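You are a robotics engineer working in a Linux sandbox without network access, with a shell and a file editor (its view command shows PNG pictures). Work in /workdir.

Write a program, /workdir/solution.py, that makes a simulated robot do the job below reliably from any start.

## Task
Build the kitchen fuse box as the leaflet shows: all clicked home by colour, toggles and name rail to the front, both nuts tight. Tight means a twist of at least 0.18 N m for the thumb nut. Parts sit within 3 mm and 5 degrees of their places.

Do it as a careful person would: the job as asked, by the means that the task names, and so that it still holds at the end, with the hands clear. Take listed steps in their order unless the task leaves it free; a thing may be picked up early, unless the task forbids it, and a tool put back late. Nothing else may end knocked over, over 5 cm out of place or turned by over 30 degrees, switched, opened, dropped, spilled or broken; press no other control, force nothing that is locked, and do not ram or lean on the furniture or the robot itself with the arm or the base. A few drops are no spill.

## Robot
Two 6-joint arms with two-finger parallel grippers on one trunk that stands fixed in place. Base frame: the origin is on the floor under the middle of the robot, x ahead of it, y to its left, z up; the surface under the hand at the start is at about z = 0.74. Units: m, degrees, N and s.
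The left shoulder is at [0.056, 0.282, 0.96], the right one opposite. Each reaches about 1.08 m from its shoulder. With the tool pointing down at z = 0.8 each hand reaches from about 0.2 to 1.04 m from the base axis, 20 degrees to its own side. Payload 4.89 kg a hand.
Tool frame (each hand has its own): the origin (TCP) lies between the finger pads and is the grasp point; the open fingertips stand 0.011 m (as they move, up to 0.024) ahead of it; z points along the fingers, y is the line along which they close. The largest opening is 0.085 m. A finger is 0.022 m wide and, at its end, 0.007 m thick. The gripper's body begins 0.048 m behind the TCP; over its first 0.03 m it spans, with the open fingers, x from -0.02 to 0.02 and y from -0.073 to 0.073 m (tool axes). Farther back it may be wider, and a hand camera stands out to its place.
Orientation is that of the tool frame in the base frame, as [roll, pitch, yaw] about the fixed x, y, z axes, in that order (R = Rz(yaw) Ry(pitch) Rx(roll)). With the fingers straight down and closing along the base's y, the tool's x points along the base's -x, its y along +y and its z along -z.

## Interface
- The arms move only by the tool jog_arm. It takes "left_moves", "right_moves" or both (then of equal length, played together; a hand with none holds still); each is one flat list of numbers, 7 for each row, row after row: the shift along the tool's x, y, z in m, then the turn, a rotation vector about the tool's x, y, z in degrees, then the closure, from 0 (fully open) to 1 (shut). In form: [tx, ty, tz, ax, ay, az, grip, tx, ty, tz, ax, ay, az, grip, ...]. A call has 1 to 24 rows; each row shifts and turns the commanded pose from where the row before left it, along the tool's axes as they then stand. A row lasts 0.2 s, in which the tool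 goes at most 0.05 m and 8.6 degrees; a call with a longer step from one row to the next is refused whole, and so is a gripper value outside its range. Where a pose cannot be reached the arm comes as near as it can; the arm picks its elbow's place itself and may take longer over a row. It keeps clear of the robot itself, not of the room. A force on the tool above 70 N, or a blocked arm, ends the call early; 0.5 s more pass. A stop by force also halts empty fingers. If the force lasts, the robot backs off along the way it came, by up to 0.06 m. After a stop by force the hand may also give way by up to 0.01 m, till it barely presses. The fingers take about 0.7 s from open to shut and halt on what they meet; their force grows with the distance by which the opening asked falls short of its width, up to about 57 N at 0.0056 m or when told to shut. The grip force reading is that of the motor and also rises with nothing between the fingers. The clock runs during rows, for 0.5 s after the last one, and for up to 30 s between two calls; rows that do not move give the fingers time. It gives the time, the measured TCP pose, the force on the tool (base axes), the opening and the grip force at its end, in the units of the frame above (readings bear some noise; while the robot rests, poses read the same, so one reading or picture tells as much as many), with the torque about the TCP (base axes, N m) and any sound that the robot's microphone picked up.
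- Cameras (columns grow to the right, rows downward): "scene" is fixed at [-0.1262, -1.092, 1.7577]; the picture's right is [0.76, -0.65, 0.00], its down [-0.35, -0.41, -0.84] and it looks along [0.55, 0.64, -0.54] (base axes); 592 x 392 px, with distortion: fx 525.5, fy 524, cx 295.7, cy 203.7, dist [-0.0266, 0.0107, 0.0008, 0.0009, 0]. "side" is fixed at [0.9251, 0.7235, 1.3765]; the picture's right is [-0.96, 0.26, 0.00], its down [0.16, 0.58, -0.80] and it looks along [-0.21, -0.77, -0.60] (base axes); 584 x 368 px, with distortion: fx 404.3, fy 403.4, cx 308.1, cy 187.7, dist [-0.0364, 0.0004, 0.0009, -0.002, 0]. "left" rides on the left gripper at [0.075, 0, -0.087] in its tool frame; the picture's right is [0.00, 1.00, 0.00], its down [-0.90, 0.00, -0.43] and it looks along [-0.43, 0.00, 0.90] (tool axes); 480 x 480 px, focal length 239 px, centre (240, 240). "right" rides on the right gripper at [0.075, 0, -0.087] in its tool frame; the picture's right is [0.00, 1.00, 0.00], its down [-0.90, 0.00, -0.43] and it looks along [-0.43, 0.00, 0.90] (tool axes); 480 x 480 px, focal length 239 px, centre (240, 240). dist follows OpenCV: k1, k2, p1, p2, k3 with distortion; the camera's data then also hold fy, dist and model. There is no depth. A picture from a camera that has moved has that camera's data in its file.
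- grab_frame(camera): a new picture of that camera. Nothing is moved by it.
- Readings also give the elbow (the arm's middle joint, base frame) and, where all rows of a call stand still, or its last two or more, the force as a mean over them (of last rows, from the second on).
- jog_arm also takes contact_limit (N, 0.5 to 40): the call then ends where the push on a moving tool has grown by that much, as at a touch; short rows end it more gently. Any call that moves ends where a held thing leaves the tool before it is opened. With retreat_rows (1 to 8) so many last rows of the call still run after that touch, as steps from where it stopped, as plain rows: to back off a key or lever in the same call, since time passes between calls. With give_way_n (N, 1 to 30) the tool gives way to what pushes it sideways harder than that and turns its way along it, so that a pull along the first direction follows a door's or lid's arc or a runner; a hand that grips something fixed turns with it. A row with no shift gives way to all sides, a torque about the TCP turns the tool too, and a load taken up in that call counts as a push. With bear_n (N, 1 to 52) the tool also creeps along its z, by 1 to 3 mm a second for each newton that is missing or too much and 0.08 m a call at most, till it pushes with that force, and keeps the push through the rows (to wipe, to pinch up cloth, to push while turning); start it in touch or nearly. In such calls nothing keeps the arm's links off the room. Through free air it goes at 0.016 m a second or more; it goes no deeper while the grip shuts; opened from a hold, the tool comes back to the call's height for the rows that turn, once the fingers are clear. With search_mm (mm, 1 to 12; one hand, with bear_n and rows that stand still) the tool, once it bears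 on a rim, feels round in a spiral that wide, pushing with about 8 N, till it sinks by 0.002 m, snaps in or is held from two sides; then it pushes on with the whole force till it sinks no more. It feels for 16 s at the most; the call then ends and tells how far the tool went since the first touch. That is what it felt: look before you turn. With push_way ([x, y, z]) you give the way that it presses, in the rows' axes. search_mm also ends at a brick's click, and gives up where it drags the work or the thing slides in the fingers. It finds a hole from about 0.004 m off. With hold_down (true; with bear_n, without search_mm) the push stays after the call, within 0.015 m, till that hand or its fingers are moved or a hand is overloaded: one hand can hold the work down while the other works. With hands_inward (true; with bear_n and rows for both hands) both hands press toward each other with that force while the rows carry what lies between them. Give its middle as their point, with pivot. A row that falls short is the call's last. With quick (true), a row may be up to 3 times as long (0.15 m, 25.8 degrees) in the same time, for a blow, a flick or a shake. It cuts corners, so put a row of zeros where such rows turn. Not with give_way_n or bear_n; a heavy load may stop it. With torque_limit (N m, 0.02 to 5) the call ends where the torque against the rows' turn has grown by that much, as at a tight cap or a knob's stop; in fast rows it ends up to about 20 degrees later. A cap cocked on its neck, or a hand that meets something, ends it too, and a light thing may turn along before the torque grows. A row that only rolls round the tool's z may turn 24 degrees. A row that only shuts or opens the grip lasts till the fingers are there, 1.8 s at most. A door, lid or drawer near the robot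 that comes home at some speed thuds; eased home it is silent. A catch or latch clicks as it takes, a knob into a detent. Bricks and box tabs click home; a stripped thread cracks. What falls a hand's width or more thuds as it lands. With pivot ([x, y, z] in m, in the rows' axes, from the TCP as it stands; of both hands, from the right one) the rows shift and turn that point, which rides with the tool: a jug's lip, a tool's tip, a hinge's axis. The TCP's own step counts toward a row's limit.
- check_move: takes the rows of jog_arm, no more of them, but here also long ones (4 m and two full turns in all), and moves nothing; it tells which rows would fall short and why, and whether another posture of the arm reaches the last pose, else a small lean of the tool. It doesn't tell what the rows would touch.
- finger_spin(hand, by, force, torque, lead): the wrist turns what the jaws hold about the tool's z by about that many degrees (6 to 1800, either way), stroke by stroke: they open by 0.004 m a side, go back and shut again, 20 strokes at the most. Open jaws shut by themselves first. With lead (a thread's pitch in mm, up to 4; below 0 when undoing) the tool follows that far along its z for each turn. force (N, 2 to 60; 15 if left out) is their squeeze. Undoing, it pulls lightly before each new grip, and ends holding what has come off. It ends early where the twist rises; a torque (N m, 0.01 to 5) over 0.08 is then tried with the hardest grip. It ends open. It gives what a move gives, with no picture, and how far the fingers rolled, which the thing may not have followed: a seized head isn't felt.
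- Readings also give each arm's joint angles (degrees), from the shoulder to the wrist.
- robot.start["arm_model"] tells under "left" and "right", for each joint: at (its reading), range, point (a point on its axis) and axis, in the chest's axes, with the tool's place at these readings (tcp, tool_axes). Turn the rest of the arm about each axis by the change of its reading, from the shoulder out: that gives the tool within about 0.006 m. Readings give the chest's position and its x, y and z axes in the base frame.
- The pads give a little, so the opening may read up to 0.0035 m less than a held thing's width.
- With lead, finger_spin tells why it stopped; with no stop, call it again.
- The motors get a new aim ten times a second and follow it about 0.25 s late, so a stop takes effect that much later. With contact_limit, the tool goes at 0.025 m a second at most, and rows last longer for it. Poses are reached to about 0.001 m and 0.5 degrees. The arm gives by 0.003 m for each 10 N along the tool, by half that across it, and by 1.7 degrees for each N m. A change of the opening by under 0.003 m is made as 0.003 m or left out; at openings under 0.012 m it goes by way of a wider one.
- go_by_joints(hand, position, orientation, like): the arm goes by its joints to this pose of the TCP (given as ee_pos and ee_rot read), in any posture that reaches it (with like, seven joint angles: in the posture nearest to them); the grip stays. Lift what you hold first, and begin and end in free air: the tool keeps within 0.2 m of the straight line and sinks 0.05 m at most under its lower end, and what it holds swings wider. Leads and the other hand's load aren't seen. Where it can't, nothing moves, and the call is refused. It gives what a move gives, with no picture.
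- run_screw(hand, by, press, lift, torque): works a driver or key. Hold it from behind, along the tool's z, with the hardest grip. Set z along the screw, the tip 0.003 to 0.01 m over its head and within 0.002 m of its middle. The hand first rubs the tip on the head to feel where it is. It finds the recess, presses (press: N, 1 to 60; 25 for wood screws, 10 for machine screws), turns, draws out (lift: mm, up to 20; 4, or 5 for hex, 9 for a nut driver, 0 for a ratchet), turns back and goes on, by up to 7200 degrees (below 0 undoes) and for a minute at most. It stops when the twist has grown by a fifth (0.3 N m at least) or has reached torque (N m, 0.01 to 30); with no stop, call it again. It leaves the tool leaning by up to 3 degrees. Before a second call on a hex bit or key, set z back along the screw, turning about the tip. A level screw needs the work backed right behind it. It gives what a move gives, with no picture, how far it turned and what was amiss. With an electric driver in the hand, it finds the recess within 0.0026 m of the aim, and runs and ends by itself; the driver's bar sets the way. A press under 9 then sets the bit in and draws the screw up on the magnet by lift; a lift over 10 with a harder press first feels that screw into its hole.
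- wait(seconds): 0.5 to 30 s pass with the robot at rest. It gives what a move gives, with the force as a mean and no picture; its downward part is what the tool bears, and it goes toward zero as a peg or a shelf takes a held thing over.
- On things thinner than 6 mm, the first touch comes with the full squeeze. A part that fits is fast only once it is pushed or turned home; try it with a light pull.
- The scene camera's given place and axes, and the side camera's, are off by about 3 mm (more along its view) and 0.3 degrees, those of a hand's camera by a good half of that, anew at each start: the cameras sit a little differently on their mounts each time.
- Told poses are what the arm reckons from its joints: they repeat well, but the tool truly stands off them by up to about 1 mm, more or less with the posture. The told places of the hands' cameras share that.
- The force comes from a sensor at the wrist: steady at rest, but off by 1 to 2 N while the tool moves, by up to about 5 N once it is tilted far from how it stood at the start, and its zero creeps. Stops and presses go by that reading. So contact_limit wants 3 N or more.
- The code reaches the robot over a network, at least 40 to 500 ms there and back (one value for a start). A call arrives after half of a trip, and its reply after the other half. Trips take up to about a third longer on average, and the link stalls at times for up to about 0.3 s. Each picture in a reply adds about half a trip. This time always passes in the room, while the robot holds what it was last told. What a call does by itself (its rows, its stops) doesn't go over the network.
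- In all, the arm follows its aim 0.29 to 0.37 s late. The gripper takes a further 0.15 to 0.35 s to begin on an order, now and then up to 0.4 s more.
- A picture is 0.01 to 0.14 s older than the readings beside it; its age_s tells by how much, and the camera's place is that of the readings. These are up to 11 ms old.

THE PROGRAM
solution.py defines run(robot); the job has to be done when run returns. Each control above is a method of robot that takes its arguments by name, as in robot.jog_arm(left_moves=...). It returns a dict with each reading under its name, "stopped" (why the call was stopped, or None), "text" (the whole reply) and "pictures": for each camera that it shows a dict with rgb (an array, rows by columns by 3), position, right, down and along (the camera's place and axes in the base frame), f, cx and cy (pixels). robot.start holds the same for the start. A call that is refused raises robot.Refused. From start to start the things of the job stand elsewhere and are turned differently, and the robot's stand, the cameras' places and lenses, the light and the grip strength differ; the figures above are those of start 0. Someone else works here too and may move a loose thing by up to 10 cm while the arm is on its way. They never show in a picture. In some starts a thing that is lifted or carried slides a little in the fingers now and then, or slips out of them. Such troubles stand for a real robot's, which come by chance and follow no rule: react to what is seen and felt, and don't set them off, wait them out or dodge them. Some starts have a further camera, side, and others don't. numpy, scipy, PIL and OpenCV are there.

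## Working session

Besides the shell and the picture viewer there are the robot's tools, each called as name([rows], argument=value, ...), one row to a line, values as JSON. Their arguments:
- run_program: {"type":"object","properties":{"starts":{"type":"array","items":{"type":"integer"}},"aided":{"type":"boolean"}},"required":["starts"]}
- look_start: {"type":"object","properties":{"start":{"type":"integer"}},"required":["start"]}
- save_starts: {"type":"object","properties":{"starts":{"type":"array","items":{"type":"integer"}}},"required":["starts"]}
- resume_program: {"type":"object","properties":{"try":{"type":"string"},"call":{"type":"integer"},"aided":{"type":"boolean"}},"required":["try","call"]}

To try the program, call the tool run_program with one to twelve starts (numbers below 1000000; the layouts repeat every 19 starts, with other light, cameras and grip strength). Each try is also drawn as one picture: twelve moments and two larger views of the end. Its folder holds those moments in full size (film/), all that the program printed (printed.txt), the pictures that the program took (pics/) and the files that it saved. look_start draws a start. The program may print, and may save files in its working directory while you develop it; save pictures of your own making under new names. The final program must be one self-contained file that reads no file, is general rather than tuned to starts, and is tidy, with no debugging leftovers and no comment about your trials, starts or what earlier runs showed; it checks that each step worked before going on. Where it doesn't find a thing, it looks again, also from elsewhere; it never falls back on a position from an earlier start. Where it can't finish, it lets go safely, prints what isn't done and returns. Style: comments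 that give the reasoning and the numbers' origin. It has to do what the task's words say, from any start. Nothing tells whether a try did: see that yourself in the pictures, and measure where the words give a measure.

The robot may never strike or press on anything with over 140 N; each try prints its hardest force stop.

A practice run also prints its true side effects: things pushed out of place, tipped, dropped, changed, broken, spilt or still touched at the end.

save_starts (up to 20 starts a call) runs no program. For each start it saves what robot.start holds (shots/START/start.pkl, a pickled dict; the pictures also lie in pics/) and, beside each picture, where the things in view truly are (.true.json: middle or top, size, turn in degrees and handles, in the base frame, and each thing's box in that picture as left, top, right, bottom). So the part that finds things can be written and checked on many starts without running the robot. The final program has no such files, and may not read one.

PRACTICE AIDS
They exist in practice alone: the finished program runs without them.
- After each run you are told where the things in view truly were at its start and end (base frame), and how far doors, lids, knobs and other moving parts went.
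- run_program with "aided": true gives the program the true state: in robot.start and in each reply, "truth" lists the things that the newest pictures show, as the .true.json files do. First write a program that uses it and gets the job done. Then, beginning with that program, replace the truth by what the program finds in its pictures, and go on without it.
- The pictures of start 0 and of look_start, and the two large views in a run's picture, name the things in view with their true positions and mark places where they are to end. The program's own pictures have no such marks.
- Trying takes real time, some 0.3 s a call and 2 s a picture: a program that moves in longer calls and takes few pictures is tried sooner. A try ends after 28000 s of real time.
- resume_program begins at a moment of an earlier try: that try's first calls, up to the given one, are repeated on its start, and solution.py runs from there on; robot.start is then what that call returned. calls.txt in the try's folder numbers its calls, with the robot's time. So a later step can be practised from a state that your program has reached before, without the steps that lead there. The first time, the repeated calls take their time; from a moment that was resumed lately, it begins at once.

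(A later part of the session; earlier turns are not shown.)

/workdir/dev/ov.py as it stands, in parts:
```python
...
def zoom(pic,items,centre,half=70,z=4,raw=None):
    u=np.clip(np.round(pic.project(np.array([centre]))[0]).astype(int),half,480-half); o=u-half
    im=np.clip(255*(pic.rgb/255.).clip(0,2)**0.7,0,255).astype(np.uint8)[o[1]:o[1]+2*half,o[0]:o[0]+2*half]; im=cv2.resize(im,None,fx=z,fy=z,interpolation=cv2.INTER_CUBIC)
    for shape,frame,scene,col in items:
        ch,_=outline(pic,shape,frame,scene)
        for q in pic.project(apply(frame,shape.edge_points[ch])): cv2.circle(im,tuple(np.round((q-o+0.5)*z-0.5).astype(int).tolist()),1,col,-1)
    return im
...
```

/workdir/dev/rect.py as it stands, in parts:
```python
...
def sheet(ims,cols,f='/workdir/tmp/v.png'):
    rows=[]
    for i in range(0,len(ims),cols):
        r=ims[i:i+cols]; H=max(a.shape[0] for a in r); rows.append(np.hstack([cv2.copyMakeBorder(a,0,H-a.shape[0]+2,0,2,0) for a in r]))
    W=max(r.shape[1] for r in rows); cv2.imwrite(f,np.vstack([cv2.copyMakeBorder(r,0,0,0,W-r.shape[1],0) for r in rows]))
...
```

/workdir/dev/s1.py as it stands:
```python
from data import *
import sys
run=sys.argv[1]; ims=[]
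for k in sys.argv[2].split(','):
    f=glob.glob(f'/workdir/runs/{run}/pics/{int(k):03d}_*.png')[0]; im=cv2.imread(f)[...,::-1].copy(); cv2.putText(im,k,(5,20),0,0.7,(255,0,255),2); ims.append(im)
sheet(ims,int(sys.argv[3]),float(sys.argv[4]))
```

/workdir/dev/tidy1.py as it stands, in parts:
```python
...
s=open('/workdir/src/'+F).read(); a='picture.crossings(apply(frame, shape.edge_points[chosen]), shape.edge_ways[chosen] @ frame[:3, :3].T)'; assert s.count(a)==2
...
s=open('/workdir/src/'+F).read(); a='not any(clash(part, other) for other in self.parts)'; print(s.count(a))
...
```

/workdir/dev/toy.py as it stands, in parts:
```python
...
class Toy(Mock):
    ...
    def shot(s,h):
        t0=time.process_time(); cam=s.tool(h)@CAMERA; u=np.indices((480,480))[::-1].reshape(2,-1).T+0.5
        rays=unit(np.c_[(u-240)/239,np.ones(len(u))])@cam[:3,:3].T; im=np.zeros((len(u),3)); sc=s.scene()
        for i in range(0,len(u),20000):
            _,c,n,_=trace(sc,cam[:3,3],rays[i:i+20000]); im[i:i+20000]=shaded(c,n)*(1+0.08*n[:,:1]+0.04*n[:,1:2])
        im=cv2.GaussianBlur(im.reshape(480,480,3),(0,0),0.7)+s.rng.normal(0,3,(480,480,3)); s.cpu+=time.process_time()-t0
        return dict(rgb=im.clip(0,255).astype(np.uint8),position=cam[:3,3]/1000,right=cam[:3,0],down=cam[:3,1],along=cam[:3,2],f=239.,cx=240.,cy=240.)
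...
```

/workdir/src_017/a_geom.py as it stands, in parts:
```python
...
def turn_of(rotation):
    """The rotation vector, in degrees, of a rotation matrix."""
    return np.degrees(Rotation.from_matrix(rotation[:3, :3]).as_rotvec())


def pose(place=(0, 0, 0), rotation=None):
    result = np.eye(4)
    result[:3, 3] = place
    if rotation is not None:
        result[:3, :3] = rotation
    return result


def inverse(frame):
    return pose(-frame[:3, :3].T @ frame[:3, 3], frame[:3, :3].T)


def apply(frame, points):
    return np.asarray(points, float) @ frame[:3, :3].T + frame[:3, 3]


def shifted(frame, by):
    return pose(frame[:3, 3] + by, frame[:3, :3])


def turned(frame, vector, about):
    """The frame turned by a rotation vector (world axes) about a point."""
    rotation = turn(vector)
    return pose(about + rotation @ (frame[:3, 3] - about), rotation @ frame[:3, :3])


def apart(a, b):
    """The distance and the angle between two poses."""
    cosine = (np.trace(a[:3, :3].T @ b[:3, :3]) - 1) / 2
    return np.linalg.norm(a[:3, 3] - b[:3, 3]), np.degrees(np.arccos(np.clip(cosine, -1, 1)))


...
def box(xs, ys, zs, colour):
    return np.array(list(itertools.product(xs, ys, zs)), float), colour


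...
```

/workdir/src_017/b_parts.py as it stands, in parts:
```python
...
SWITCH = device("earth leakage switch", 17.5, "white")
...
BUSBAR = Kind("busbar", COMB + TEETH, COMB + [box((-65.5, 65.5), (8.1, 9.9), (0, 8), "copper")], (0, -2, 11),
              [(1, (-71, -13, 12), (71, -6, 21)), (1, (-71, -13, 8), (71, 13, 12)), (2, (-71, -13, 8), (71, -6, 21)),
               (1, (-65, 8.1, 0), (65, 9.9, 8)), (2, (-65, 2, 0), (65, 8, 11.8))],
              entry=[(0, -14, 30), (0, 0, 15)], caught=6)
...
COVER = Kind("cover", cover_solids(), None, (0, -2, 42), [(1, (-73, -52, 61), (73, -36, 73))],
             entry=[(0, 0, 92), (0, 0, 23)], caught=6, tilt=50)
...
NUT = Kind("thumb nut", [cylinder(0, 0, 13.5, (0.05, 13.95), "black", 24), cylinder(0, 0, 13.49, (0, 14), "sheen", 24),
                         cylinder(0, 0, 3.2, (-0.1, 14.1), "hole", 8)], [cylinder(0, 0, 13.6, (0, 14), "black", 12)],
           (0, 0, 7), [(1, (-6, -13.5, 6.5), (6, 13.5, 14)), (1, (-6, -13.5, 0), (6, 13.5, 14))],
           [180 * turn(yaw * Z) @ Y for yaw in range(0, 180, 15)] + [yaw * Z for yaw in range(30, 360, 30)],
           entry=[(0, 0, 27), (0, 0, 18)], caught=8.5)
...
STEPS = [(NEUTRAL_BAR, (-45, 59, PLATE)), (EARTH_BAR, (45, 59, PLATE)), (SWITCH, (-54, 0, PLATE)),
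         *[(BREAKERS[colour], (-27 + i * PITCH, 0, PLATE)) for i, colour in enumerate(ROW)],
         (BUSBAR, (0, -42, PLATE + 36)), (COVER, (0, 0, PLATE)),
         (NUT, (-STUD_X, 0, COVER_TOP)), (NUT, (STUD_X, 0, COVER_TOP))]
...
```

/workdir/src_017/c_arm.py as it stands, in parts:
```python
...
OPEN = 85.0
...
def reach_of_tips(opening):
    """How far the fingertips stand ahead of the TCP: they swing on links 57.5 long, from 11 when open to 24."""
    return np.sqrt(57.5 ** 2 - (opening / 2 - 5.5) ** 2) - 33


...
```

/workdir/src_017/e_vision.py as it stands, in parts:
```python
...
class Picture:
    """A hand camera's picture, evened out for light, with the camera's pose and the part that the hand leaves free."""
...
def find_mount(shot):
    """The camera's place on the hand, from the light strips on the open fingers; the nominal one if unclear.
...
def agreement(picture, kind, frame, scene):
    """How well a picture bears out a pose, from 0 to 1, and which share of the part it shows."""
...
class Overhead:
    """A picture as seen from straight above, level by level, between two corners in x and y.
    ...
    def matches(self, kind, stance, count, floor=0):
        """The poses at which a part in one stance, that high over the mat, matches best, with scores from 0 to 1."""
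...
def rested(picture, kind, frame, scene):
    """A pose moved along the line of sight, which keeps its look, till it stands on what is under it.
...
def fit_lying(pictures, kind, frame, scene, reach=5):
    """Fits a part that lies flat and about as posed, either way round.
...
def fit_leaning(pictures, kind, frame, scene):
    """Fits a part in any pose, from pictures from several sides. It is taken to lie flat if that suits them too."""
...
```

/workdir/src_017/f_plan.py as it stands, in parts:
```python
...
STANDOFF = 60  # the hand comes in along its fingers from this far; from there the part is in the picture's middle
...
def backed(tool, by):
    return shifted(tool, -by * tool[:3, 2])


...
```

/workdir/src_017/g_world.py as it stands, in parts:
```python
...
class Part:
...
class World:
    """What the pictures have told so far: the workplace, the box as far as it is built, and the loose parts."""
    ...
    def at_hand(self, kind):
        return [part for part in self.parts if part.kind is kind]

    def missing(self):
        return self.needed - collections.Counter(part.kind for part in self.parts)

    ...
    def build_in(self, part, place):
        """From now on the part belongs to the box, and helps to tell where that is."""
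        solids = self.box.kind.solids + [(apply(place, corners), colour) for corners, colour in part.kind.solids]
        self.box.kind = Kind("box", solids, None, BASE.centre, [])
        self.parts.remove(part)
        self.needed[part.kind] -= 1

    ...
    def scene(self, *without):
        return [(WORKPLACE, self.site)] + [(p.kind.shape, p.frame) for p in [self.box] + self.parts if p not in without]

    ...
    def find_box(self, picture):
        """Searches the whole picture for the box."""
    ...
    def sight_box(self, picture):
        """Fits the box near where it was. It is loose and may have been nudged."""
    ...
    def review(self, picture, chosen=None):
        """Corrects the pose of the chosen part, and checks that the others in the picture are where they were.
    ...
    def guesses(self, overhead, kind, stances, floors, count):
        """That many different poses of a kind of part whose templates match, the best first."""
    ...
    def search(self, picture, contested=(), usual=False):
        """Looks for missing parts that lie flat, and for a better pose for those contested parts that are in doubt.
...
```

View /workdir/tmp/v.png

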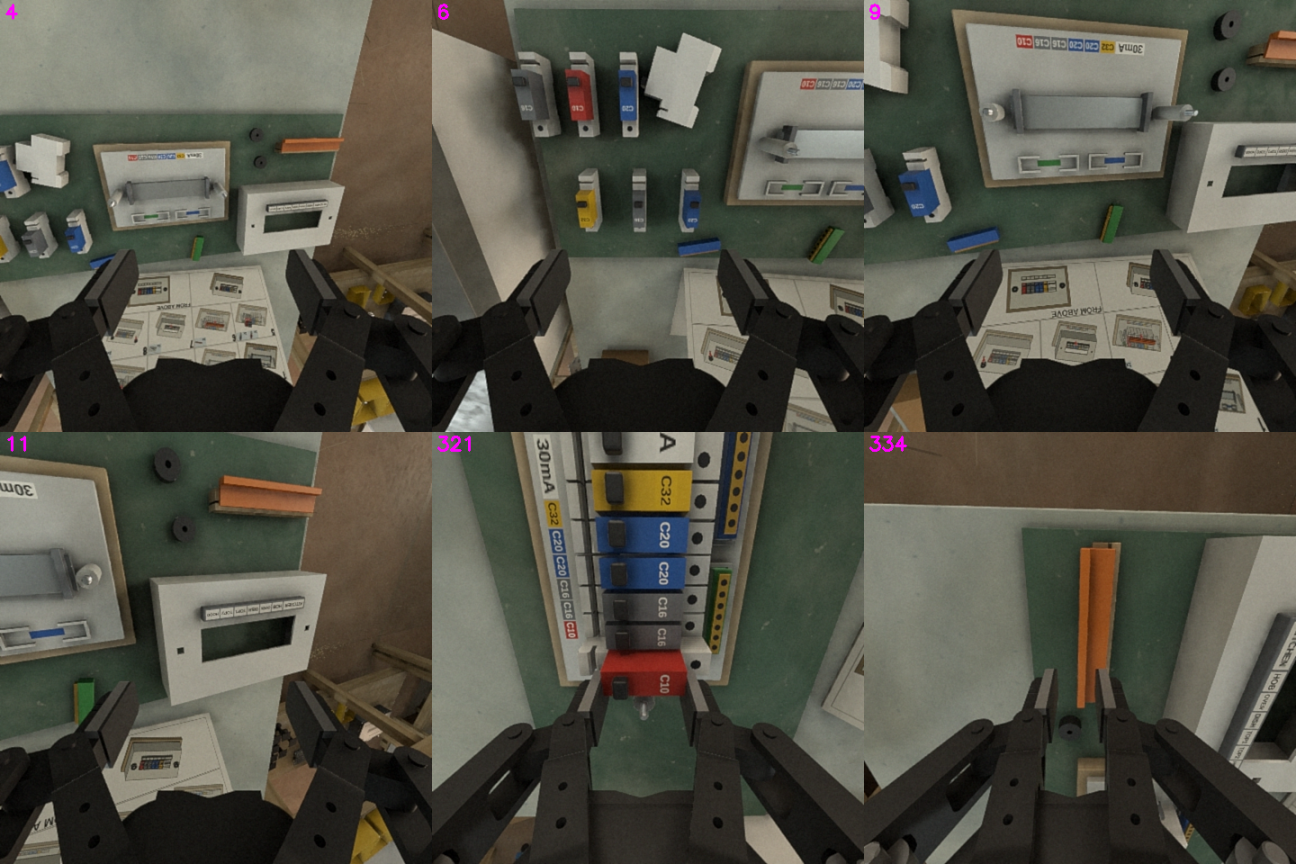

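```bash
cd /workdir/dev; export OMP_NUM_THREADS=1 OPENBLAS_NUM_THREADS=1; cat > r1.py <<'E'
# replay the first survey of a clean run and review one picture
from ov import *
import json
def P(run,k,mounts,opening=OPEN):
    f=glob.glob(f'/workdir/runs/{run}/pics/{int(k):03d}_[lr]*.png')[0]; s=shot(f); return Picture(s,mounts[s['side']],opening)
def mounts_of(run): return {side:find_mount(shot(f'/workdir/runs/{run}/pics/000_{side}.png')) for side in('left','right')}
def first(run,M,n=4):
    ks=sorted(int(os.path.basename(f)[:3]) for f in glob.glob(f'/workdir/runs/{run}/pics/*_[lr]*.png'))[2:]
    w=World(); w.find_box(P(run,ks[0],M)); w.site=w.box.frame
    for k in ks[1:n]: w.search(P(run,k,M),w.parts,usual=True)
    return w
if __name__=='__main__':
    data.LAST['log']=lambda *a:print(*a)
    np.set_printoptions(precision=2,suppress=True)
    run='019_start281'; M=mounts_of(run); print({k:v[:3,3] for k,v in M.items()})
    w=first(run,M); print(w.missing())
    b=w.at_hand(BUSBAR)[0]; print((inverse(w.site)@b.frame).round(2), w.site[:3,3])
    pic=P(run,334,M,23); f0=b.frame.copy()
    w.parts=[p for p in w.parts if p.kind in(BUSBAR,COVER,NUT)]
    w.review(pic,b); print((inverse(w.site)@b.frame).round(2),b.score)
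    sheet([zoom(pic,[(BUSBAR.shape,f,w.scene(b),(255,0,255))],apply(f0,BUSBAR.centre),half=110,z=3) for f in (f0,b.frame)],2)
E
python r1.py
```

```text
{'left': array([ 74.26,   0.06, -87.52]), 'right': array([ 75.72,   2.13, -87.67])}
find_box 0.74 1.00 [ 806.88 -101.28  750.76]
   found grey breaker 0.85 [259.05  79.75  36.01] up [0. 0. 1.]
   found grey breaker 0.79 [374.49 -50.25  36.06] up [-0.  0.  1.]
   found earth leakage switch 0.75 [217.05 -68.82  17.62] up [ 1.  0. -0.]
   found blue breaker 0.73 [189.15  79.82  36.04] up [ 0. -0.  1.]
   found red breaker 0.73 [321.26 -50.36  36.03] up [ 0. -0.  1.]
   found yellow breaker 0.71 [329.28  79.9   36.  ] up [0. 0. 1.]
   found blue breaker 0.67 [269.23 -50.47  36.04] up [-0. -0.  1.]
   found earth bar 0.62 [-53.32 166.69   7.  ] up [-0.  1.  0.]
   found neutral bar 0.51 [159.65 172.48   7.  ] up [-0.  1.  0.]
   found cover 0.77 [-276.51   88.59   36.41] up [ 0. -0.  1.]
   found earth bar 0.69 [-53.06 166.4    6.98] up [-0.  1. -0.]
   found thumb nut 0.62 [-203.51  -42.73    6.99] up [-0.  0.  1.]
   found neutral bar 0.61 [160.03 171.62   7.  ] up [-0.  1.  0.]
   found thumb nut 0.58 [-189.51 -100.42    6.99] up [-0.  0.  1.]
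   found thumb nut 0.71 [-190.24 -101.28    7.02] up [-0.  0.  1.]
   found busbar 0.63 [-316.02  -80.25   23.21] up [0. 0. 1.]
Counter()
[[   1.     -0.     -0.   -316.02]
 [   0.      1.     -0.    -80.25]
 [   0.      0.      1.     12.71]
 [   0.      0.      0.      1.  ]] [ 806.88 -101.28  750.7 ]
   review busbar 0.86 0.88 [-1.55 -1.06 -0.04] [ 0.02 -0.    0.04]
[[   1.     -0.      0.   -314.96]
 [   0.      1.     -0.    -81.8 ]
 [  -0.      0.      1.     12.67]
 [   0.      0.      0.      1.  ]] 0.864700152666514
```

```bash
cd /workdir/dev; export OMP_NUM_THREADS=1 OPENBLAS_NUM_THREADS=1; cat > r2.py <<'E'
from r1 import *
np.set_printoptions(precision=2,suppress=True)
run='019_start281'; M=mounts_of(run); data.LAST['log']=lambda *a:None
w=first(run,M); b=w.at_hand(BUSBAR)[0]; f0=b.frame.copy()
w.parts=[p for p in w.parts if p.kind in(BUSBAR,COVER,NUT)]
pic=P(run,334,M,23)
print('tool in busbar', (inverse(f0)@backed(pic.tool,-STANDOFF)).round(2), reach_of_tips(7))
rng=np.random.default_rng(0); site=w.site.copy()
for i in range(30):
    b.frame=shifted(f0,rng.normal(0,1.,3)*(1,1,0)*(i>0)); b.score=.63
    pic=P(run,334,M,rng.choice([16,22,23,24]))
    s=fit_lying([pic],BUSBAR,b.frame,w.scene(b),7)
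    print((inverse(site)@b.frame)[:3,3],'%.2f'%s.score,(inverse(site)@s.frame)[:3,3],turn_of(inverse(site)@s.frame))
E
python r2.py; python s1.py 019_start281 14,175,177,182,230,237 3 0.7
```

```text
tool in busbar [[ -1.    -0.02   0.     3.91]
 [ -0.02   1.     0.   -15.47]
 [ -0.     0.    -1.    38.06]
 [  0.     0.     0.     1.  ]] 24.46520686467595
[-316.02  -80.25   12.71] 0.87 [-314.98  -81.8    12.65] [0.01 0.03 0.13]
[-316.38  -80.78   12.71] 0.87 [-314.98  -81.8    12.65] [0.01 0.03 0.13]
[-315.32  -79.3    12.71] 0.87 [-314.96  -81.8    12.67] [0.01 0.02 0.12]
[-313.7   -80.2    12.71] 0.87 [-315.04  -81.8    12.68] [0.   0.01 0.12]
[-315.29  -81.49   12.71] 0.87 [-314.98  -81.8    12.65] [0.01 0.03 0.12]
[-317.06  -79.84   12.71] 0.86 [-314.96  -81.8    12.67] [0.01 0.02 0.13]
[-315.36  -78.88   12.71] 0.87 [-314.95  -81.8    12.67] [0.01 0.02 0.12]
[-315.28  -80.15   12.71] 0.86 [-314.95  -81.8    12.67] [0.01 0.02 0.12]
[-316.24  -80.7    12.71] 0.86 [-314.95  -81.8    12.67] [0.01 0.02 0.13]
[-316.56  -80.41   12.71] 0.87 [-314.95  -81.8    12.67] [0.01 0.02 0.12]
[-315.37  -79.89   12.71] 0.87 [-314.98  -81.8    12.65] [0.01 0.03 0.13]
[-314.76  -78.75   12.71] 0.86 [-314.96  -81.8    12.66] [0.01 0.02 0.13]
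[-316.8   -78.9    12.71] 0.87 [-314.96  -81.8    12.67] [0.01 0.02 0.12]
[-317.98  -78.79   12.71] 0.86 [-314.96  -81.8    12.67] [0.01 0.02 0.12]
[-316.38  -78.93   12.71] 0.86 [-314.96  -81.8    12.67] [0.01 0.02 0.12]
[-314.73  -79.59   12.71] 0.86 [-314.96  -81.8    12.66] [0.01 0.02 0.13]
[-316.72  -79.82   12.71] 0.86 [-314.96  -81.8    12.67] [0.01 0.02 0.12]
[-314.85  -80.68   12.71] 0.87 [-314.99  -81.8    12.65] [0.01 0.03 0.13]
[-316.35  -80.74   12.71] 0.86 [-314.96  -81.8    12.67] [0.01 0.02 0.12]
[-316.66  -78.93   12.71] 0.87 [-314.98  -81.8    12.65] [0.01 0.03 0.13]
[-316.7   -80.2    12.71] 0.87 [-314.95  -81.8    12.67] [0.01 0.02 0.13]
[-314.7   -78.42   12.71] 0.86 [-314.96  -81.8    12.66] [0.01 0.02 0.13]
[-316.07  -79.31   12.71] 0.87 [-314.96  -81.8    12.67] [0.01 0.02 0.12]
[-315.64  -80.88   12.71] 0.86 [-314.95  -81.8    12.67] [0.01 0.02 0.12]
[-316.65  -81.53   12.71] 0.87 [-314.98  -81.8    12.65] [0.01 0.03 0.13]
[-317.71  -81.     12.71] 0.87 [-314.96  -81.8    12.67] [0.01 0.02 0.12]
[-315.59  -78.67   12.71] 0.87 [-314.96  -81.8    12.67] [0.01 0.02 0.12]
[-316.18  -79.22   12.71] 0.87 [-314.98  -81.8    12.65] [0.01 0.03 0.13]
[-314.62  -81.58   12.71] 0.87 [-314.99  -81.8    12.65] [0.01 0.03 0.13]
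[-314.95  -80.41   12.71] 0.86 [-314.95  -81.8    12.67] [0.01 0.02 0.12]
```

View /workdir/tmp/v.png

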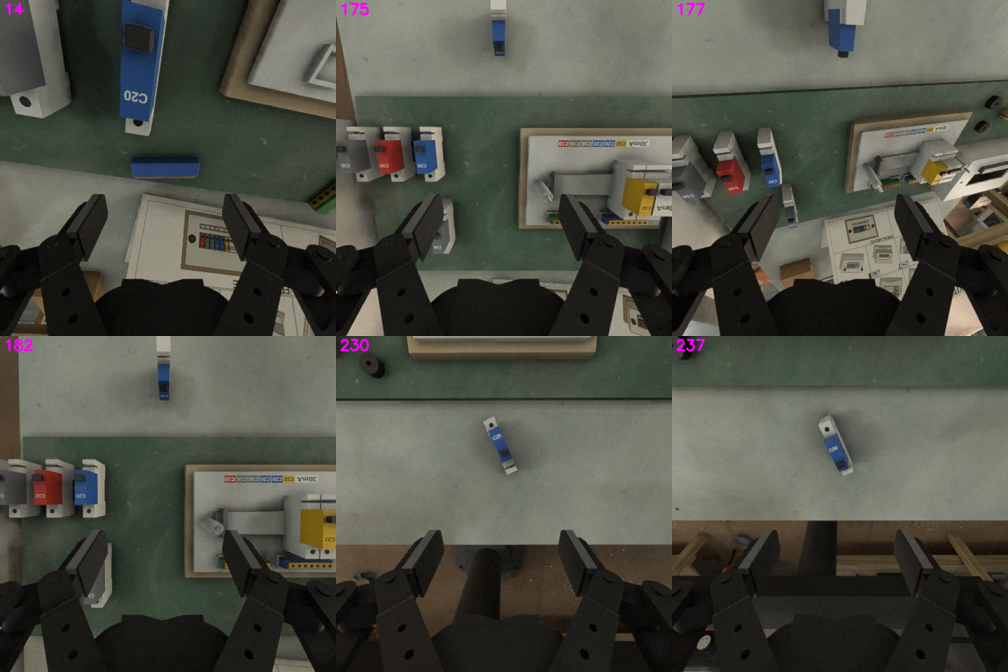

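```bash
cd /workdir/dev; export OMP_NUM_THREADS=1 OPENBLAS_NUM_THREADS=1; cat > r2.py <<'E'
from r1 import *
np.set_printoptions(precision=2,suppress=True)
run='019_start281'; M=mounts_of(run); data.LAST['log']=lambda *a:None
w=first(run,M); b=w.at_hand(BUSBAR)[0]; f0=b.frame.copy()
allp=list(w.parts)
w.parts=[p for p in w.parts if p.kind in(BUSBAR,COVER,NUT)]
pic=P(run,334,M,23); site=w.site.copy()
for dy in range(-9,10,1):
    b.frame=turned(shifted(f0,site[:3,1]*dy),1.1*Z,f0[:3,3])
    s=fit_lying([pic],BUSBAR,b.frame,w.scene(b),7)
    print((inverse(site)@b.frame)[:3,3],'%.2f'%s.score,(inverse(site)@s.frame)[:3,3],turn_of(inverse(site)@s.frame))
b.frame=f0
ks=sorted(int(os.path.basename(f)[:3]) for f in glob.glob(f'/workdir/runs/{run}/pics/*_[lr]*.png'))[6:]
for k in ks:
    if k>=334: break
    pic=P(run,k,M,60); sc,sh=agreement(pic,BUSBAR,f0,w.scene(b))
    if sh>0.3:
        s=fit_lying([pic],BUSBAR,f0,w.scene(b),7); print(k,'%.2f %.2f'%(sc,sh),'%.2f'%s.score,(inverse(site)@s.frame)[:3,3],turn_of(inverse(site)@s.frame))
E
python r2.py
```

```text
[-315.85  -89.24   12.71] 0.75 [-307.46  -81.79   -8.  ] [-0.   -0.    0.09]
[-315.87  -88.25   12.71] 0.75 [-307.52  -81.79   -8.  ] [-0.   -0.    0.08]
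[-315.89  -87.25   12.71] 0.75 [-307.5   -81.79   -8.  ] [-0.   -0.    0.08]
[-315.9   -86.25   12.71] 0.75 [-307.52  -81.79   -8.  ] [-0.   -0.    0.08]
[-315.92  -85.25   12.71] 0.75 [-307.54  -81.79   -8.  ] [-0.   -0.    0.08]
[-315.94  -84.25   12.71] 0.75 [-307.54  -81.79   -8.  ] [-0.   -0.    0.08]
[-315.96  -83.25   12.71] 0.86 [-314.95  -81.8    12.67] [0.   0.02 0.12]
[-315.98  -82.25   12.71] 0.86 [-314.95  -81.8    12.67] [0.01 0.02 0.12]
[-316.    -81.25   12.71] 0.87 [-315.38  -81.81   12.72] [ 0.   -0.01  0.13]
[-316.02  -80.25   12.71] 0.86 [-314.95  -81.8    12.67] [0.01 0.02 0.13]
[-316.04  -79.25   12.71] 0.86 [-314.95  -81.8    12.67] [0.01 0.02 0.12]
[-316.06  -78.25   12.71] 0.86 [-314.96  -81.8    12.67] [0.01 0.02 0.13]
[-316.08  -77.25   12.71] 0.86 [-314.95  -81.8    12.67] [0.01 0.02 0.12]
[-316.1   -76.25   12.71] 0.87 [-314.98  -81.79   12.65] [0.01 0.03 0.13]
[-316.12  -75.25   12.71] 0.87 [-315.38  -81.8    12.72] [ 0.   -0.01  0.13]
[-316.14  -74.25   12.71] 0.87 [-315.38  -81.8    12.72] [ 0.   -0.01  0.13]
[-316.15  -73.25   12.71] 0.87 [-315.38  -81.81   12.72] [ 0.   -0.01  0.13]
[-316.17  -72.25   12.71] 0.87 [-315.38  -81.8    12.72] [ 0.   -0.01  0.13]
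[-316.19  -71.25   12.71] 0.87 [-315.38  -81.8    12.72] [ 0.   -0.01  0.13]
67 0.21 0.61 0.60 [-814.2  -382.25  -58.62] [   0.07   -0.01 -175.81]
119 0.27 0.99 0.54 [-312.38  -85.78   12.7 ] [0.01 0.02 1.41]
127 0.19 0.99 0.32 [-325.5   -80.09   12.74] [ 0.    0.02 -0.79]
133 0.10 0.73 0.14 [-318.37  -79.84   12.71] [   0.01   -0.   -179.94]
```

```bash
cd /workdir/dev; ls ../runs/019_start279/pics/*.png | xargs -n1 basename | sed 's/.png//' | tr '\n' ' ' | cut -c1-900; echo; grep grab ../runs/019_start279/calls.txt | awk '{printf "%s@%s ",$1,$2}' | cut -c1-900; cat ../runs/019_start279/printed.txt
```

```text
000_left 000_right 000_scene 000_side 003_right 006_right 009_right 014_left 016_left 030_left 032_left 035_left 037_left 040_left 052_left 060_left 065_left 084_right 097_right 108_right 116_right 119_right 131_right 138_right 144_right 150_right 152_right 155_right 157_right 160_right 162_right 164_right 166_right 168_right 171_right 173_right 175_right 177_right 181_left 183_left 185_left 187_left 189_left 193_right 195_right 197_right 199_right 202_right 204_right 206_right 208_right 211_right 213_right 215_right 217_right 221_left 223_left 225_left 227_left 230_left 232_left 234_left 236_left 238_left 240_left 243_left 245_left 248_left 250_left 252_left 254_left 256_left 258_left 261_left 263_left 265_left 269_right 271_right 274_right 276_right 278_right 280_right 283_left 287_right 289_right 291_right 293_right 295_right 297_right 299_right 301_right 305_left 307_left 309_left 31

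3@5.0 5@8.3 7@16.2 10@28.3 12@32.9 22@54.7 24@56.5 26@59.8 28@62.2 30@69.2 39@90.8 45@105.9 49@109.7 65@152.6 75@179.2 85@201.8 91@216.6 94@219.6 105@234.4 111@248.4 116@257.1 122@267.3 124@268.9 126@271.2 128@273.2 130@305.5 132@309.4 134@313.1 136@316.6 138@320.3 140@325.6 142@329.3 144@335.9 146@339.9 149@352.0 151@355.5 153@357.5 155@359.6 157@361.8 160@385.8 162@387.4 164@389.4 166@391.6 168@416.5 170@418.1 172@419.7 174@421.2 176@452.6 178@454.6 180@456.6 182@458.3 185@498.2 187@499.9 189@501.9 191@503.9 193@521.8 195@523.8 197@525.9 199@528.4 201@545.3 203@547.4 205@549.4 207@551.6 209@583.3 211@588.6 213@592.0 215@593.8 217@595.8 219@597.4 221@629.6 223@633.4 225@637.5 229@651.3 231@659.4 233@664.5 235@668.1 237@674.5 239@678.7 242@691.0 245@701.3 247@702.9 249@704.9 251@706.9 253@730.8 255@732.4 257@734.0 259@735.5 262@775.6 264@777.3 266@779.3 268@781.4 270@802.7 272@804.7 274@
Trying again: the neutral bar has left the fingers
Trying again: the earth leakage switch has left the fingers
Trying again: things round the earth leakage switch are not as they were seen
Trying again: things round the earth leakage switch are not as they were seen
Not done: the earth leakage switch cannot be found. Still to fit: earth leakage switch, yellow breaker, blue breaker, blue breaker, grey breaker, grey breaker, red breaker, busbar, cover, thumb nut, thumb nut.
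```

```bash
cd /workdir/dev; python s1.py 019_start279 144,150,152,155,157,181 3 0.9
```

```text
(no output)
```

View /workdir/tmp/v.png

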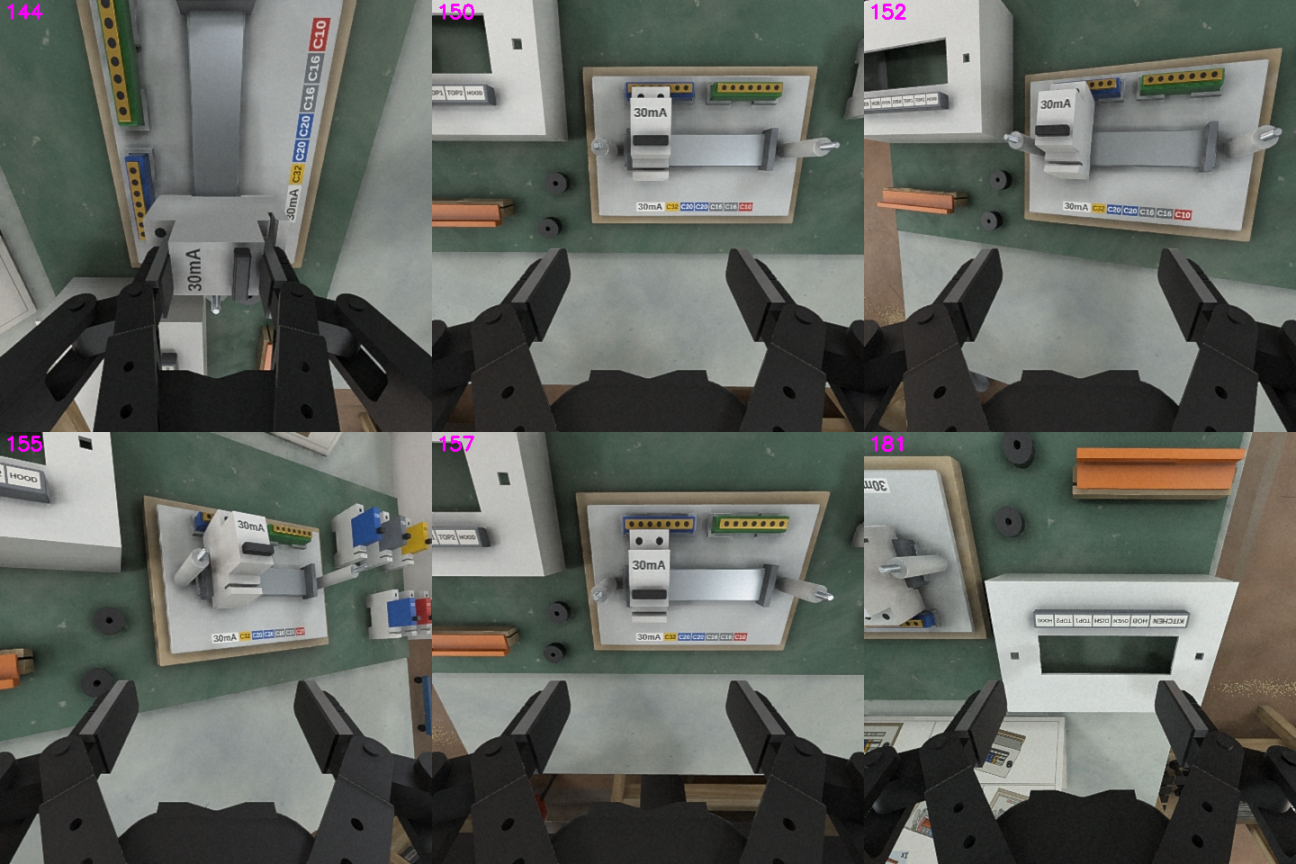

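```bash
cd /workdir/dev; export OMP_NUM_THREADS=1 OPENBLAS_NUM_THREADS=1; cat > r3.py <<'E'
from r1 import *
np.set_printoptions(precision=2,suppress=True,linewidth=150)
run='019_start279'; M=mounts_of(run); data.LAST['log']=lambda *a:None
w=first(run,M); print(w.missing(), w.site[:3,3])
for k,pl in STEPS[:2]:
    ps=w.at_hand(k) or [Part(k,None,1)]
    if ps[0] not in w.parts: w.parts.append(ps[0])
    w.build_in(ps[0],pose(pl))
w.parts=[p for p in w.parts if p.kind is not SWITCH]
pc=[P(run,k,M) for k in (150,152,155,157)]
data.LAST['log']=lambda *a:print(*a)
w.box.frame=w.sight_box(pc[0]).frame; B=w.box.frame; scene=w.scene()
seat=B@pose(STEPS[2][1]); 
for name,f in (('seat',seat),('up',shifted(seat,6*Z)),('back',shifted(seat,6*Z+8*B[:3,1]))):
    s=fit_leaning(pc,SWITCH,f,scene); print(name,'%.2f'%s.score,(inverse(B)@s.frame)[:3,3],turn_of(inverse(B)@s.frame),'mid',apply(s.frame,SWITCH.shape.middle), 'rest',apart(s.frame,rested(pc[0],SWITCH,s.frame,scene))[0])
    if name=='back': sheet([zoom(p,[(SWITCH.shape,s.frame,scene,(255,0,255))],apply(s.frame,SWITCH.centre),half=75,z=3) for p in pc],2)
place=seat[:2,3]
ov=Overhead(pc[0],place-170,place+170,scene)
for leaning in(0,1):
    st=range(len(SWITCH.rests),len(SWITCH.stances)) if leaning else range(len(SWITCH.rests))
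    for f in w.guesses(ov,SWITCH,st,(-5,30,75)[:3-leaning],16 if leaning else 10):
        s=fit_leaning(pc,SWITCH,f,scene); print(leaning,apply(inverse(B)@f,SWITCH.centre),f[2,:3],'-> %.2f'%s.score,apply(inverse(B)@s.frame,SWITCH.centre),s.frame[2,:3])
E
python r3.py
```

```text
Counter() [804.69  -1.68 750.7 ]
   box 0.71 1.00 [-0.9  -0.63 -0.94] [-0.03  0.05  0.22]
seat 0.26 [-55.01   1.17  29.61] [ 0.84  0.46 -0.71] mid [804.66  53.89 815.41] rest 2.6964181584586697
up 0.26 [-55.04   1.17  29.61] [ 0.84  0.49 -0.72] mid [804.66  53.9  815.4 ] rest 2.6980769742672153
back 0.77 [-54.37   7.01  31.23] [-7.    0.04  0.08] mid [815.42  53.53 816.76] rest 1.038850655915129
0 [-2.96 -4.45 72.04] [ 0.   -0.2  -0.98] -> 0.24 [-1.75 -2.12 67.12] [-0.1   0.1  -0.99]
0 [ 9.85 -0.2  72.6 ] [ 0.   -0.77 -0.64] -> 0.26 [ 9.46 -2.54 61.11] [ 0.06 -0.62 -0.78]
0 [ 3.11 -2.68 72.59] [ 0.    0.77 -0.64] -> 0.24 [ 3.13 -2.84 71.46] [-0.11  0.65 -0.75]
0 [-34.17 -40.87  65.35] [ 0.   -0.2  -0.98] -> 0.25 [-35.46 -36.52  61.57] [-0.05 -0.26 -0.96]
0 [ 9.85 -0.2  72.6 ] [ 0.    0.77 -0.64] -> 0.35 [11.61 -1.8  58.72] [ 0.05 -0.58 -0.81]
0 [-19.08  -5.58  72.04] [ 0.   -0.2  -0.98] -> 0.17 [-22.7    1.84  75.23] [ 0.14 -0.22 -0.97]
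0 [ 0.63 -2.68 72.59] [ 0.   -0.77 -0.64] -> 0.22 [ 3.71 -1.47 64.7 ] [-0.11  0.64 -0.76]
0 [-41.63  -5.11  72.04] [ 0.   -0.2  -0.98] -> 0.24 [-48.23  -1.89  68.98] [-0.05 -0.19 -0.98]
0 [-30.76  -4.41  72.05] [ 0.   -0.2  -0.98] -> 0.20 [-27.78   0.35  67.76] [-0.22 -0.29 -0.93]
0 [-5.92 35.78 69.74] [ 0.   -0.2  -0.98] -> 0.14 [-4.21 35.26 64.97] [ 0.04 -0.16 -0.99]
1 [-133.13   44.24  101.14] [-0.05  0.09 -0.99] -> 0.14 [-134.96   49.46   89.5 ] [ 0.11 -0.11 -0.99]
1 [-56.41   4.03  76.64] [ 0.09 -0.34  0.94] -> 0.33 [-53.78   1.83  71.16] [ 0.01 -0.38  0.92]
1 [-2.7  -4.4  76.46] [ 0.11  0.23 -0.97] -> 0.27 [-7.77 -6.12 79.44] [-0.03 -0.25 -0.97]
1 [-2.28  0.02 73.19] [ 0.32 -0.27 -0.91] -> 0.20 [-2.84  1.23 66.46] [-0.29  0.26 -0.92]
1 [-37.08  32.08  76.61] [ 0.34  0.08 -0.94] -> 0.20 [-32.88  35.35  76.2 ] [ 0.36  0.16 -0.92]
1 [ 5.69 -2.31 74.98] [ 0.04  0.98 -0.2 ] -> 0.21 [ 6.98 -4.   68.91] [ 0.11  0.98 -0.14]
1 [-2.45 -2.19 75.87] [-0.28  0.16 -0.95] -> 0.22 [-6.25 -2.53 75.51] [-0.22  0.19 -0.96]
1 [-0.35 -6.52 73.45] [-0.2  -0.08 -0.98] -> 0.21 [-5.95 -1.86 72.82] [ 0.15  0.17 -0.97]
1 [-139.86   39.43   94.77] [-0.21 -0.3  -0.93] -> 0.12 [-139.64   42.78  101.21] [-0.26 -0.28 -0.92]
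1 [ 5.64 -0.18 74.34] [-0.02 -0.47 -0.88] -> 0.19 [12.89 -0.59 69.56] [-0.12 -0.41 -0.9 ]
1 [-54.26  14.93  76.71] [-0.05  0.39 -0.92] -> 0.32 [-53.73  14.62  71.83] [ 0.   -0.2  -0.98]
1 [ 4.12  6.47 76.21] [ 0.32  0.32 -0.89] -> 0.20 [ 2.77  7.39 72.62] [-0.41 -0.36 -0.84]
1 [-144.3    45.91   98.77] [ 0.32  0.32 -0.89] -> 0.13 [-147.06   52.74   99.37] [ 0.41  0.34 -0.85]
1 [-8.56 10.16 73.19] [ 0.32 -0.27 -0.91] -> 0.19 [-5.55 12.3  69.46] [ 0.44 -0.25 -0.87]
1 [-135.08   44.06  101.16] [ 0.16 -0.06 -0.99] -> 0.13 [-133.93   47.82   92.76] [-0.15  0.07 -0.99]
1 [-143.42   40.01   94.96] [-0.29  0.92 -0.27] -> 0.15 [-146.1    30.7    88.73] [-0.36  0.9  -0.22]
```

View /workdir/tmp/v.png

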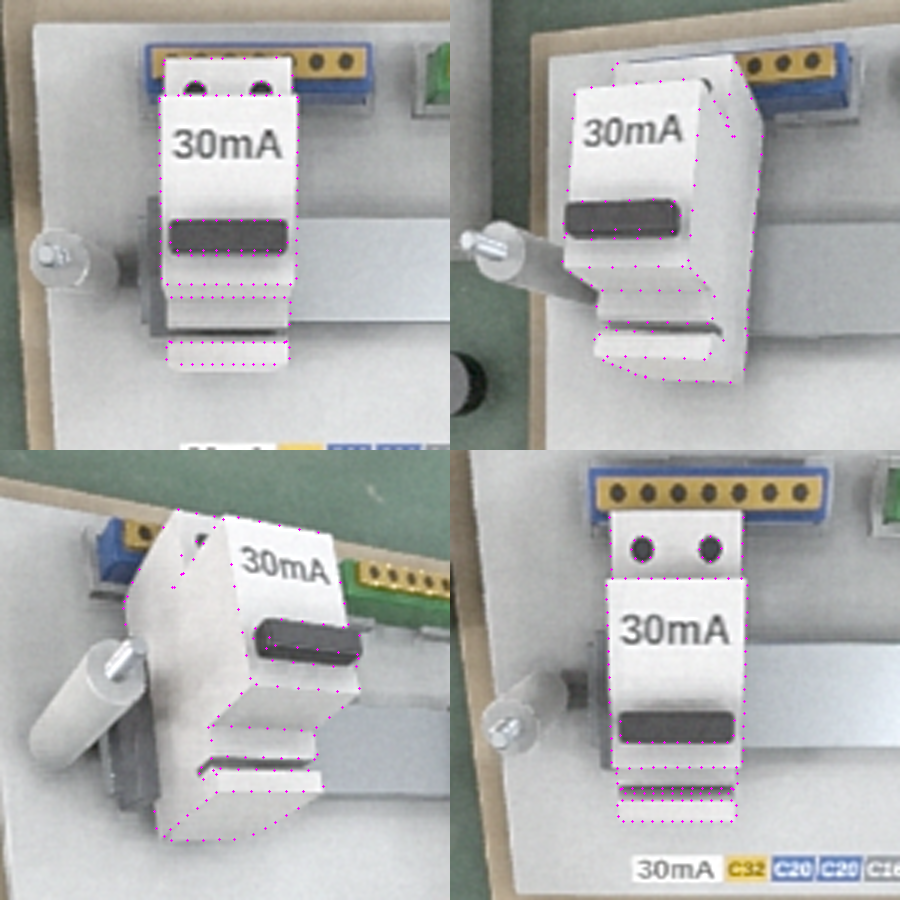

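```bash
cd /workdir/dev; export OMP_NUM_THREADS=1 OPENBLAS_NUM_THREADS=1; sed -i '/^for name,f in/,$d' r3.py; cat >> r3.py <<'E'
place=seat[:2,3]
for p in pc:
  ov=Overhead(p,place-170,place+170,scene); print('pic')
  for st in range(len(SWITCH.rests)):
    for fl in(-5,30,75):
        ms=ov.matches(SWITCH,st,3,fl)
        if st==0 or (p is pc[0] and fl==30): print(st,SWITCH.rests[st][2,:3],fl,[('%.2f'%m,apply(inverse(B)@f,SWITCH.centre)[:2].round().tolist(),round(turn_of(inverse(B)@f)[2]),'z%.0f'%(inverse(B)@rested(p,SWITCH,f,scene))[2,3]) for m,f in ms])
E
python r3.py; python s1.py 019_start279 116,119,131,138,160,162 3 0.7
```

```text
Counter() [804.69  -1.68 750.7 ]
   box 0.71 1.00 [-0.9  -0.63 -0.94] [-0.03  0.05  0.22]
pic
0 [0. 0. 1.] -5 [('0.53', [-54.0, 20.0], 3, 'z42'), ('0.44', [24.0, 2.0], -91, 'z32'), ('0.43', [-24.0, -5.0], -83, 'z32')]
0 [0. 0. 1.] 30 [('0.54', [-54.0, 17.0], -5, 'z43'), ('0.48', [-32.0, -5.0], -91, 'z32'), ('0.45', [6.0, -3.0], 88, 'z32')]
0 [0. 0. 1.] 75 [('0.47', [-59.0, 10.0], 3, 'z45'), ('0.46', [1.0, -3.0], 90, 'z32'), ('0.46', [-29.0, -0.0], -83, 'z32')]
1 [1. 0. 0.] 30 [('0.45', [-51.0, 37.0], -124, 'z65'), ('0.44', [-49.0, -3.0], -60, 'z50'), ('0.43', [8.0, 7.0], -70, 'z50')]
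2 [-1.  0.  0.] 30 [('0.47', [-76.0, 40.0], -65, 'z50'), ('0.43', [-52.0, 10.0], -1, 'z63'), ('0.43', [-46.0, 45.0], -70, 'z50')]
3 [-0.   -0.2  -0.98] 30 [('0.64', [-9.0, -5.0], 12, 'z101'), ('0.59', [-42.0, -5.0], -12, 'z101'), ('0.55', [18.0, -3.0], -13, 'z101')]
4 [0. 1. 0.] 30 [('0.54', [-2.0, -8.0], -69, 'z73'), ('0.52', [-54.0, 12.0], 4, 'z73'), ('0.51', [-32.0, -8.0], -69, 'z73')]
5 [ 0. -1.  0.] 30 [('0.56', [-4.0, -3.0], 69, 'z73'), ('0.53', [-37.0, -3.0], 69, 'z73'), ('0.49', [-34.0, 40.0], 69, 'z84')]
6 [-0.    0.77 -0.64] 30 [('0.60', [3.0, -3.0], -44, 'z92'), ('0.57', [-24.0, -5.0], 45, 'z92'), ('0.50', [-22.0, -40.0], 45, 'z85')]
7 [-0.   -0.77 -0.64] 30 [('0.59', [1.0, -3.0], 45, 'z92'), ('0.58', [-27.0, -8.0], 48, 'z92'), ('0.53', [-29.0, 32.0], 45, 'z85')]
pic
0 [0. 0. 1.] -5 [('0.47', [-69.0, 25.0], -5, 'z43'), ('0.43', [11.0, -5.0], 90, 'z32'), ('0.43', [-42.0, -10.0], 90, 'z32')]
0 [0. 0. 1.] 30 [('0.51', [-54.0, 15.0], 3, 'z32'), ('0.49', [16.0, -10.0], 88, 'z32'), ('0.47', [-32.0, -8.0], 88, 'z32')]
0 [0. 0. 1.] 75 [('0.53', [-22.0, -13.0], 88, 'z32'), ('0.46', [28.0, -15.0], 88, 'z32'), ('0.44', [-24.0, 15.0], 90, 'z32')]
pic
0 [0. 0. 1.] -5 [('0.51', [-24.0, 32.0], 3, 'z32'), ('0.45', [-51.0, 45.0], 90, 'z49'), ('0.40', [18.0, -10.0], 90, 'z32')]
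0 [0. 0. 1.] 30 [('0.49', [-54.0, 12.0], 10, 'z32'), ('0.41', [-19.0, -20.0], 90, 'z32'), ('0.40', [-179.0, 43.0], -177, 'z62')]
0 [0. 0. 1.] 75 [('0.46', [-67.0, -33.0], 90, 'z39'), ('0.42', [-94.0, -35.0], 176, 'z32'), ('0.42', [-182.0, 5.0], 176, 'z62')]
pic
0 [0. 0. 1.] -5 [('0.58', [-54.0, 10.0], 3, 'z32'), ('0.46', [-49.0, 52.0], 88, 'z43'), ('0.45', [-52.0, -18.0], -177, 'z32')]
0 [0. 0. 1.] 30 [('0.55', [-54.0, 12.0], 3, 'z32'), ('0.46', [-31.0, 47.0], -91, 'z48'), ('0.45', [8.0, 7.0], -91, 'z32')]
0 [0. 0. 1.] 75 [('0.46', [-59.0, 25.0], 3, 'z47'), ('0.44', [-164.0, 40.0], -91, 'z62'), ('0.44', [-32.0, 20.0], -83, 'z32')]
```

```bash
cd /workdir/dev; for s in 282 283 302; do cat ../runs/019_start$s/printed.txt; ls ../runs/019_start$s/pics/*.png | xargs -n1 basename | sed 's/.png//;s/_left/L/;s/_right/R/' | tr '\n' ' ' | cut -c1-420; echo; done; python s1.py 019_start282 $(ls ../runs/019_start282/pics/*_[lr]*.png | xargs -n1 basename | cut -c1-3 | sed -n '4,15p' | tr '\n' ',' | sed 's/,$//') 4 0.7
```

```text
Trying again: things round the neutral bar are not as they were seen
Trying again: things round the neutral bar are not as they were seen
Trying again: the fingers have missed the neutral bar
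Trying again: things round the neutral bar are not as they were seen
Trying again: things round the neutral bar are not as they were seen
The fuse box is built.
000L 000R 000_scene 000_side 004R 006R 009R 012R 014R 017R 019R 022R 024R 026R 029R 043R 046R 049R 052R 054R 056R 059R 068R 071R 073R 075R 078R 081R 083R 086R 088R 091R 103R 106R 108R 110R 112R 115R 126R 133R 137R 149R 160R 167R 171R 182R 194R 199R 205R 217R 224R 229R 241R 248R 251R 261R 267R 271R 282R 288R 294R 306R 313R 317R 326R 332R 337R 349R 355R 358R 370R 375R 379R 389R 392R 397R 400R 428R 434R 437R 

Trying again: the left hand has fallen short
Trying again: things round the earth bar are not as they were seen
Trying again: the earth bar does not go home
Trying again: things round the earth leakage switch are not as they were seen
The fuse box is built.
000L 000R 000_scene 000_side 004R 006R 009R 013L 016L 018L 022L 025L 030R 043R 055R 063R 067R 083L 092L 094L 097L 100L 103L 105L 108L 110L 113L 115L 117L 119L 122L 133L 137L 139L 141L 143L 145L 157L 165L 169L 191L 193L 195L 197L 200L 205L 209L 225L 228L 230L 232L 234L 237L 244L 250L 266R 273R 278R 290R 297R 302R 312R 318R 322R 333R 340R 345R 356R 363R 367R 377R 383R 387R 397L 404L 408L 419L 424L 429L 440L 442L 447L 4

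Trying again: things round the earth bar are not as they were seen
Trying again: the earth bar does not go home
The fuse box is built.
000L 000R 000_scene 000_side 004R 006R 009R 013L 016L 018L 022L 025L 030R 043R 055R 063R 066R 085L 097L 100L 102L 104L 107L 110L 112L 114L 116L 119L 129L 136L 140L 164L 166L 168L 170L 173L 178L 182L 195L 203L 208L 224R 231R 236R 246R 252R 257R 268R 274R 277R 287R 294R 298R 310R 316R 321R 332R 337R 341R 352L 358L 362L 372L 378L 382L 391L 393L 398L 402L 428L 434L 438L 
```

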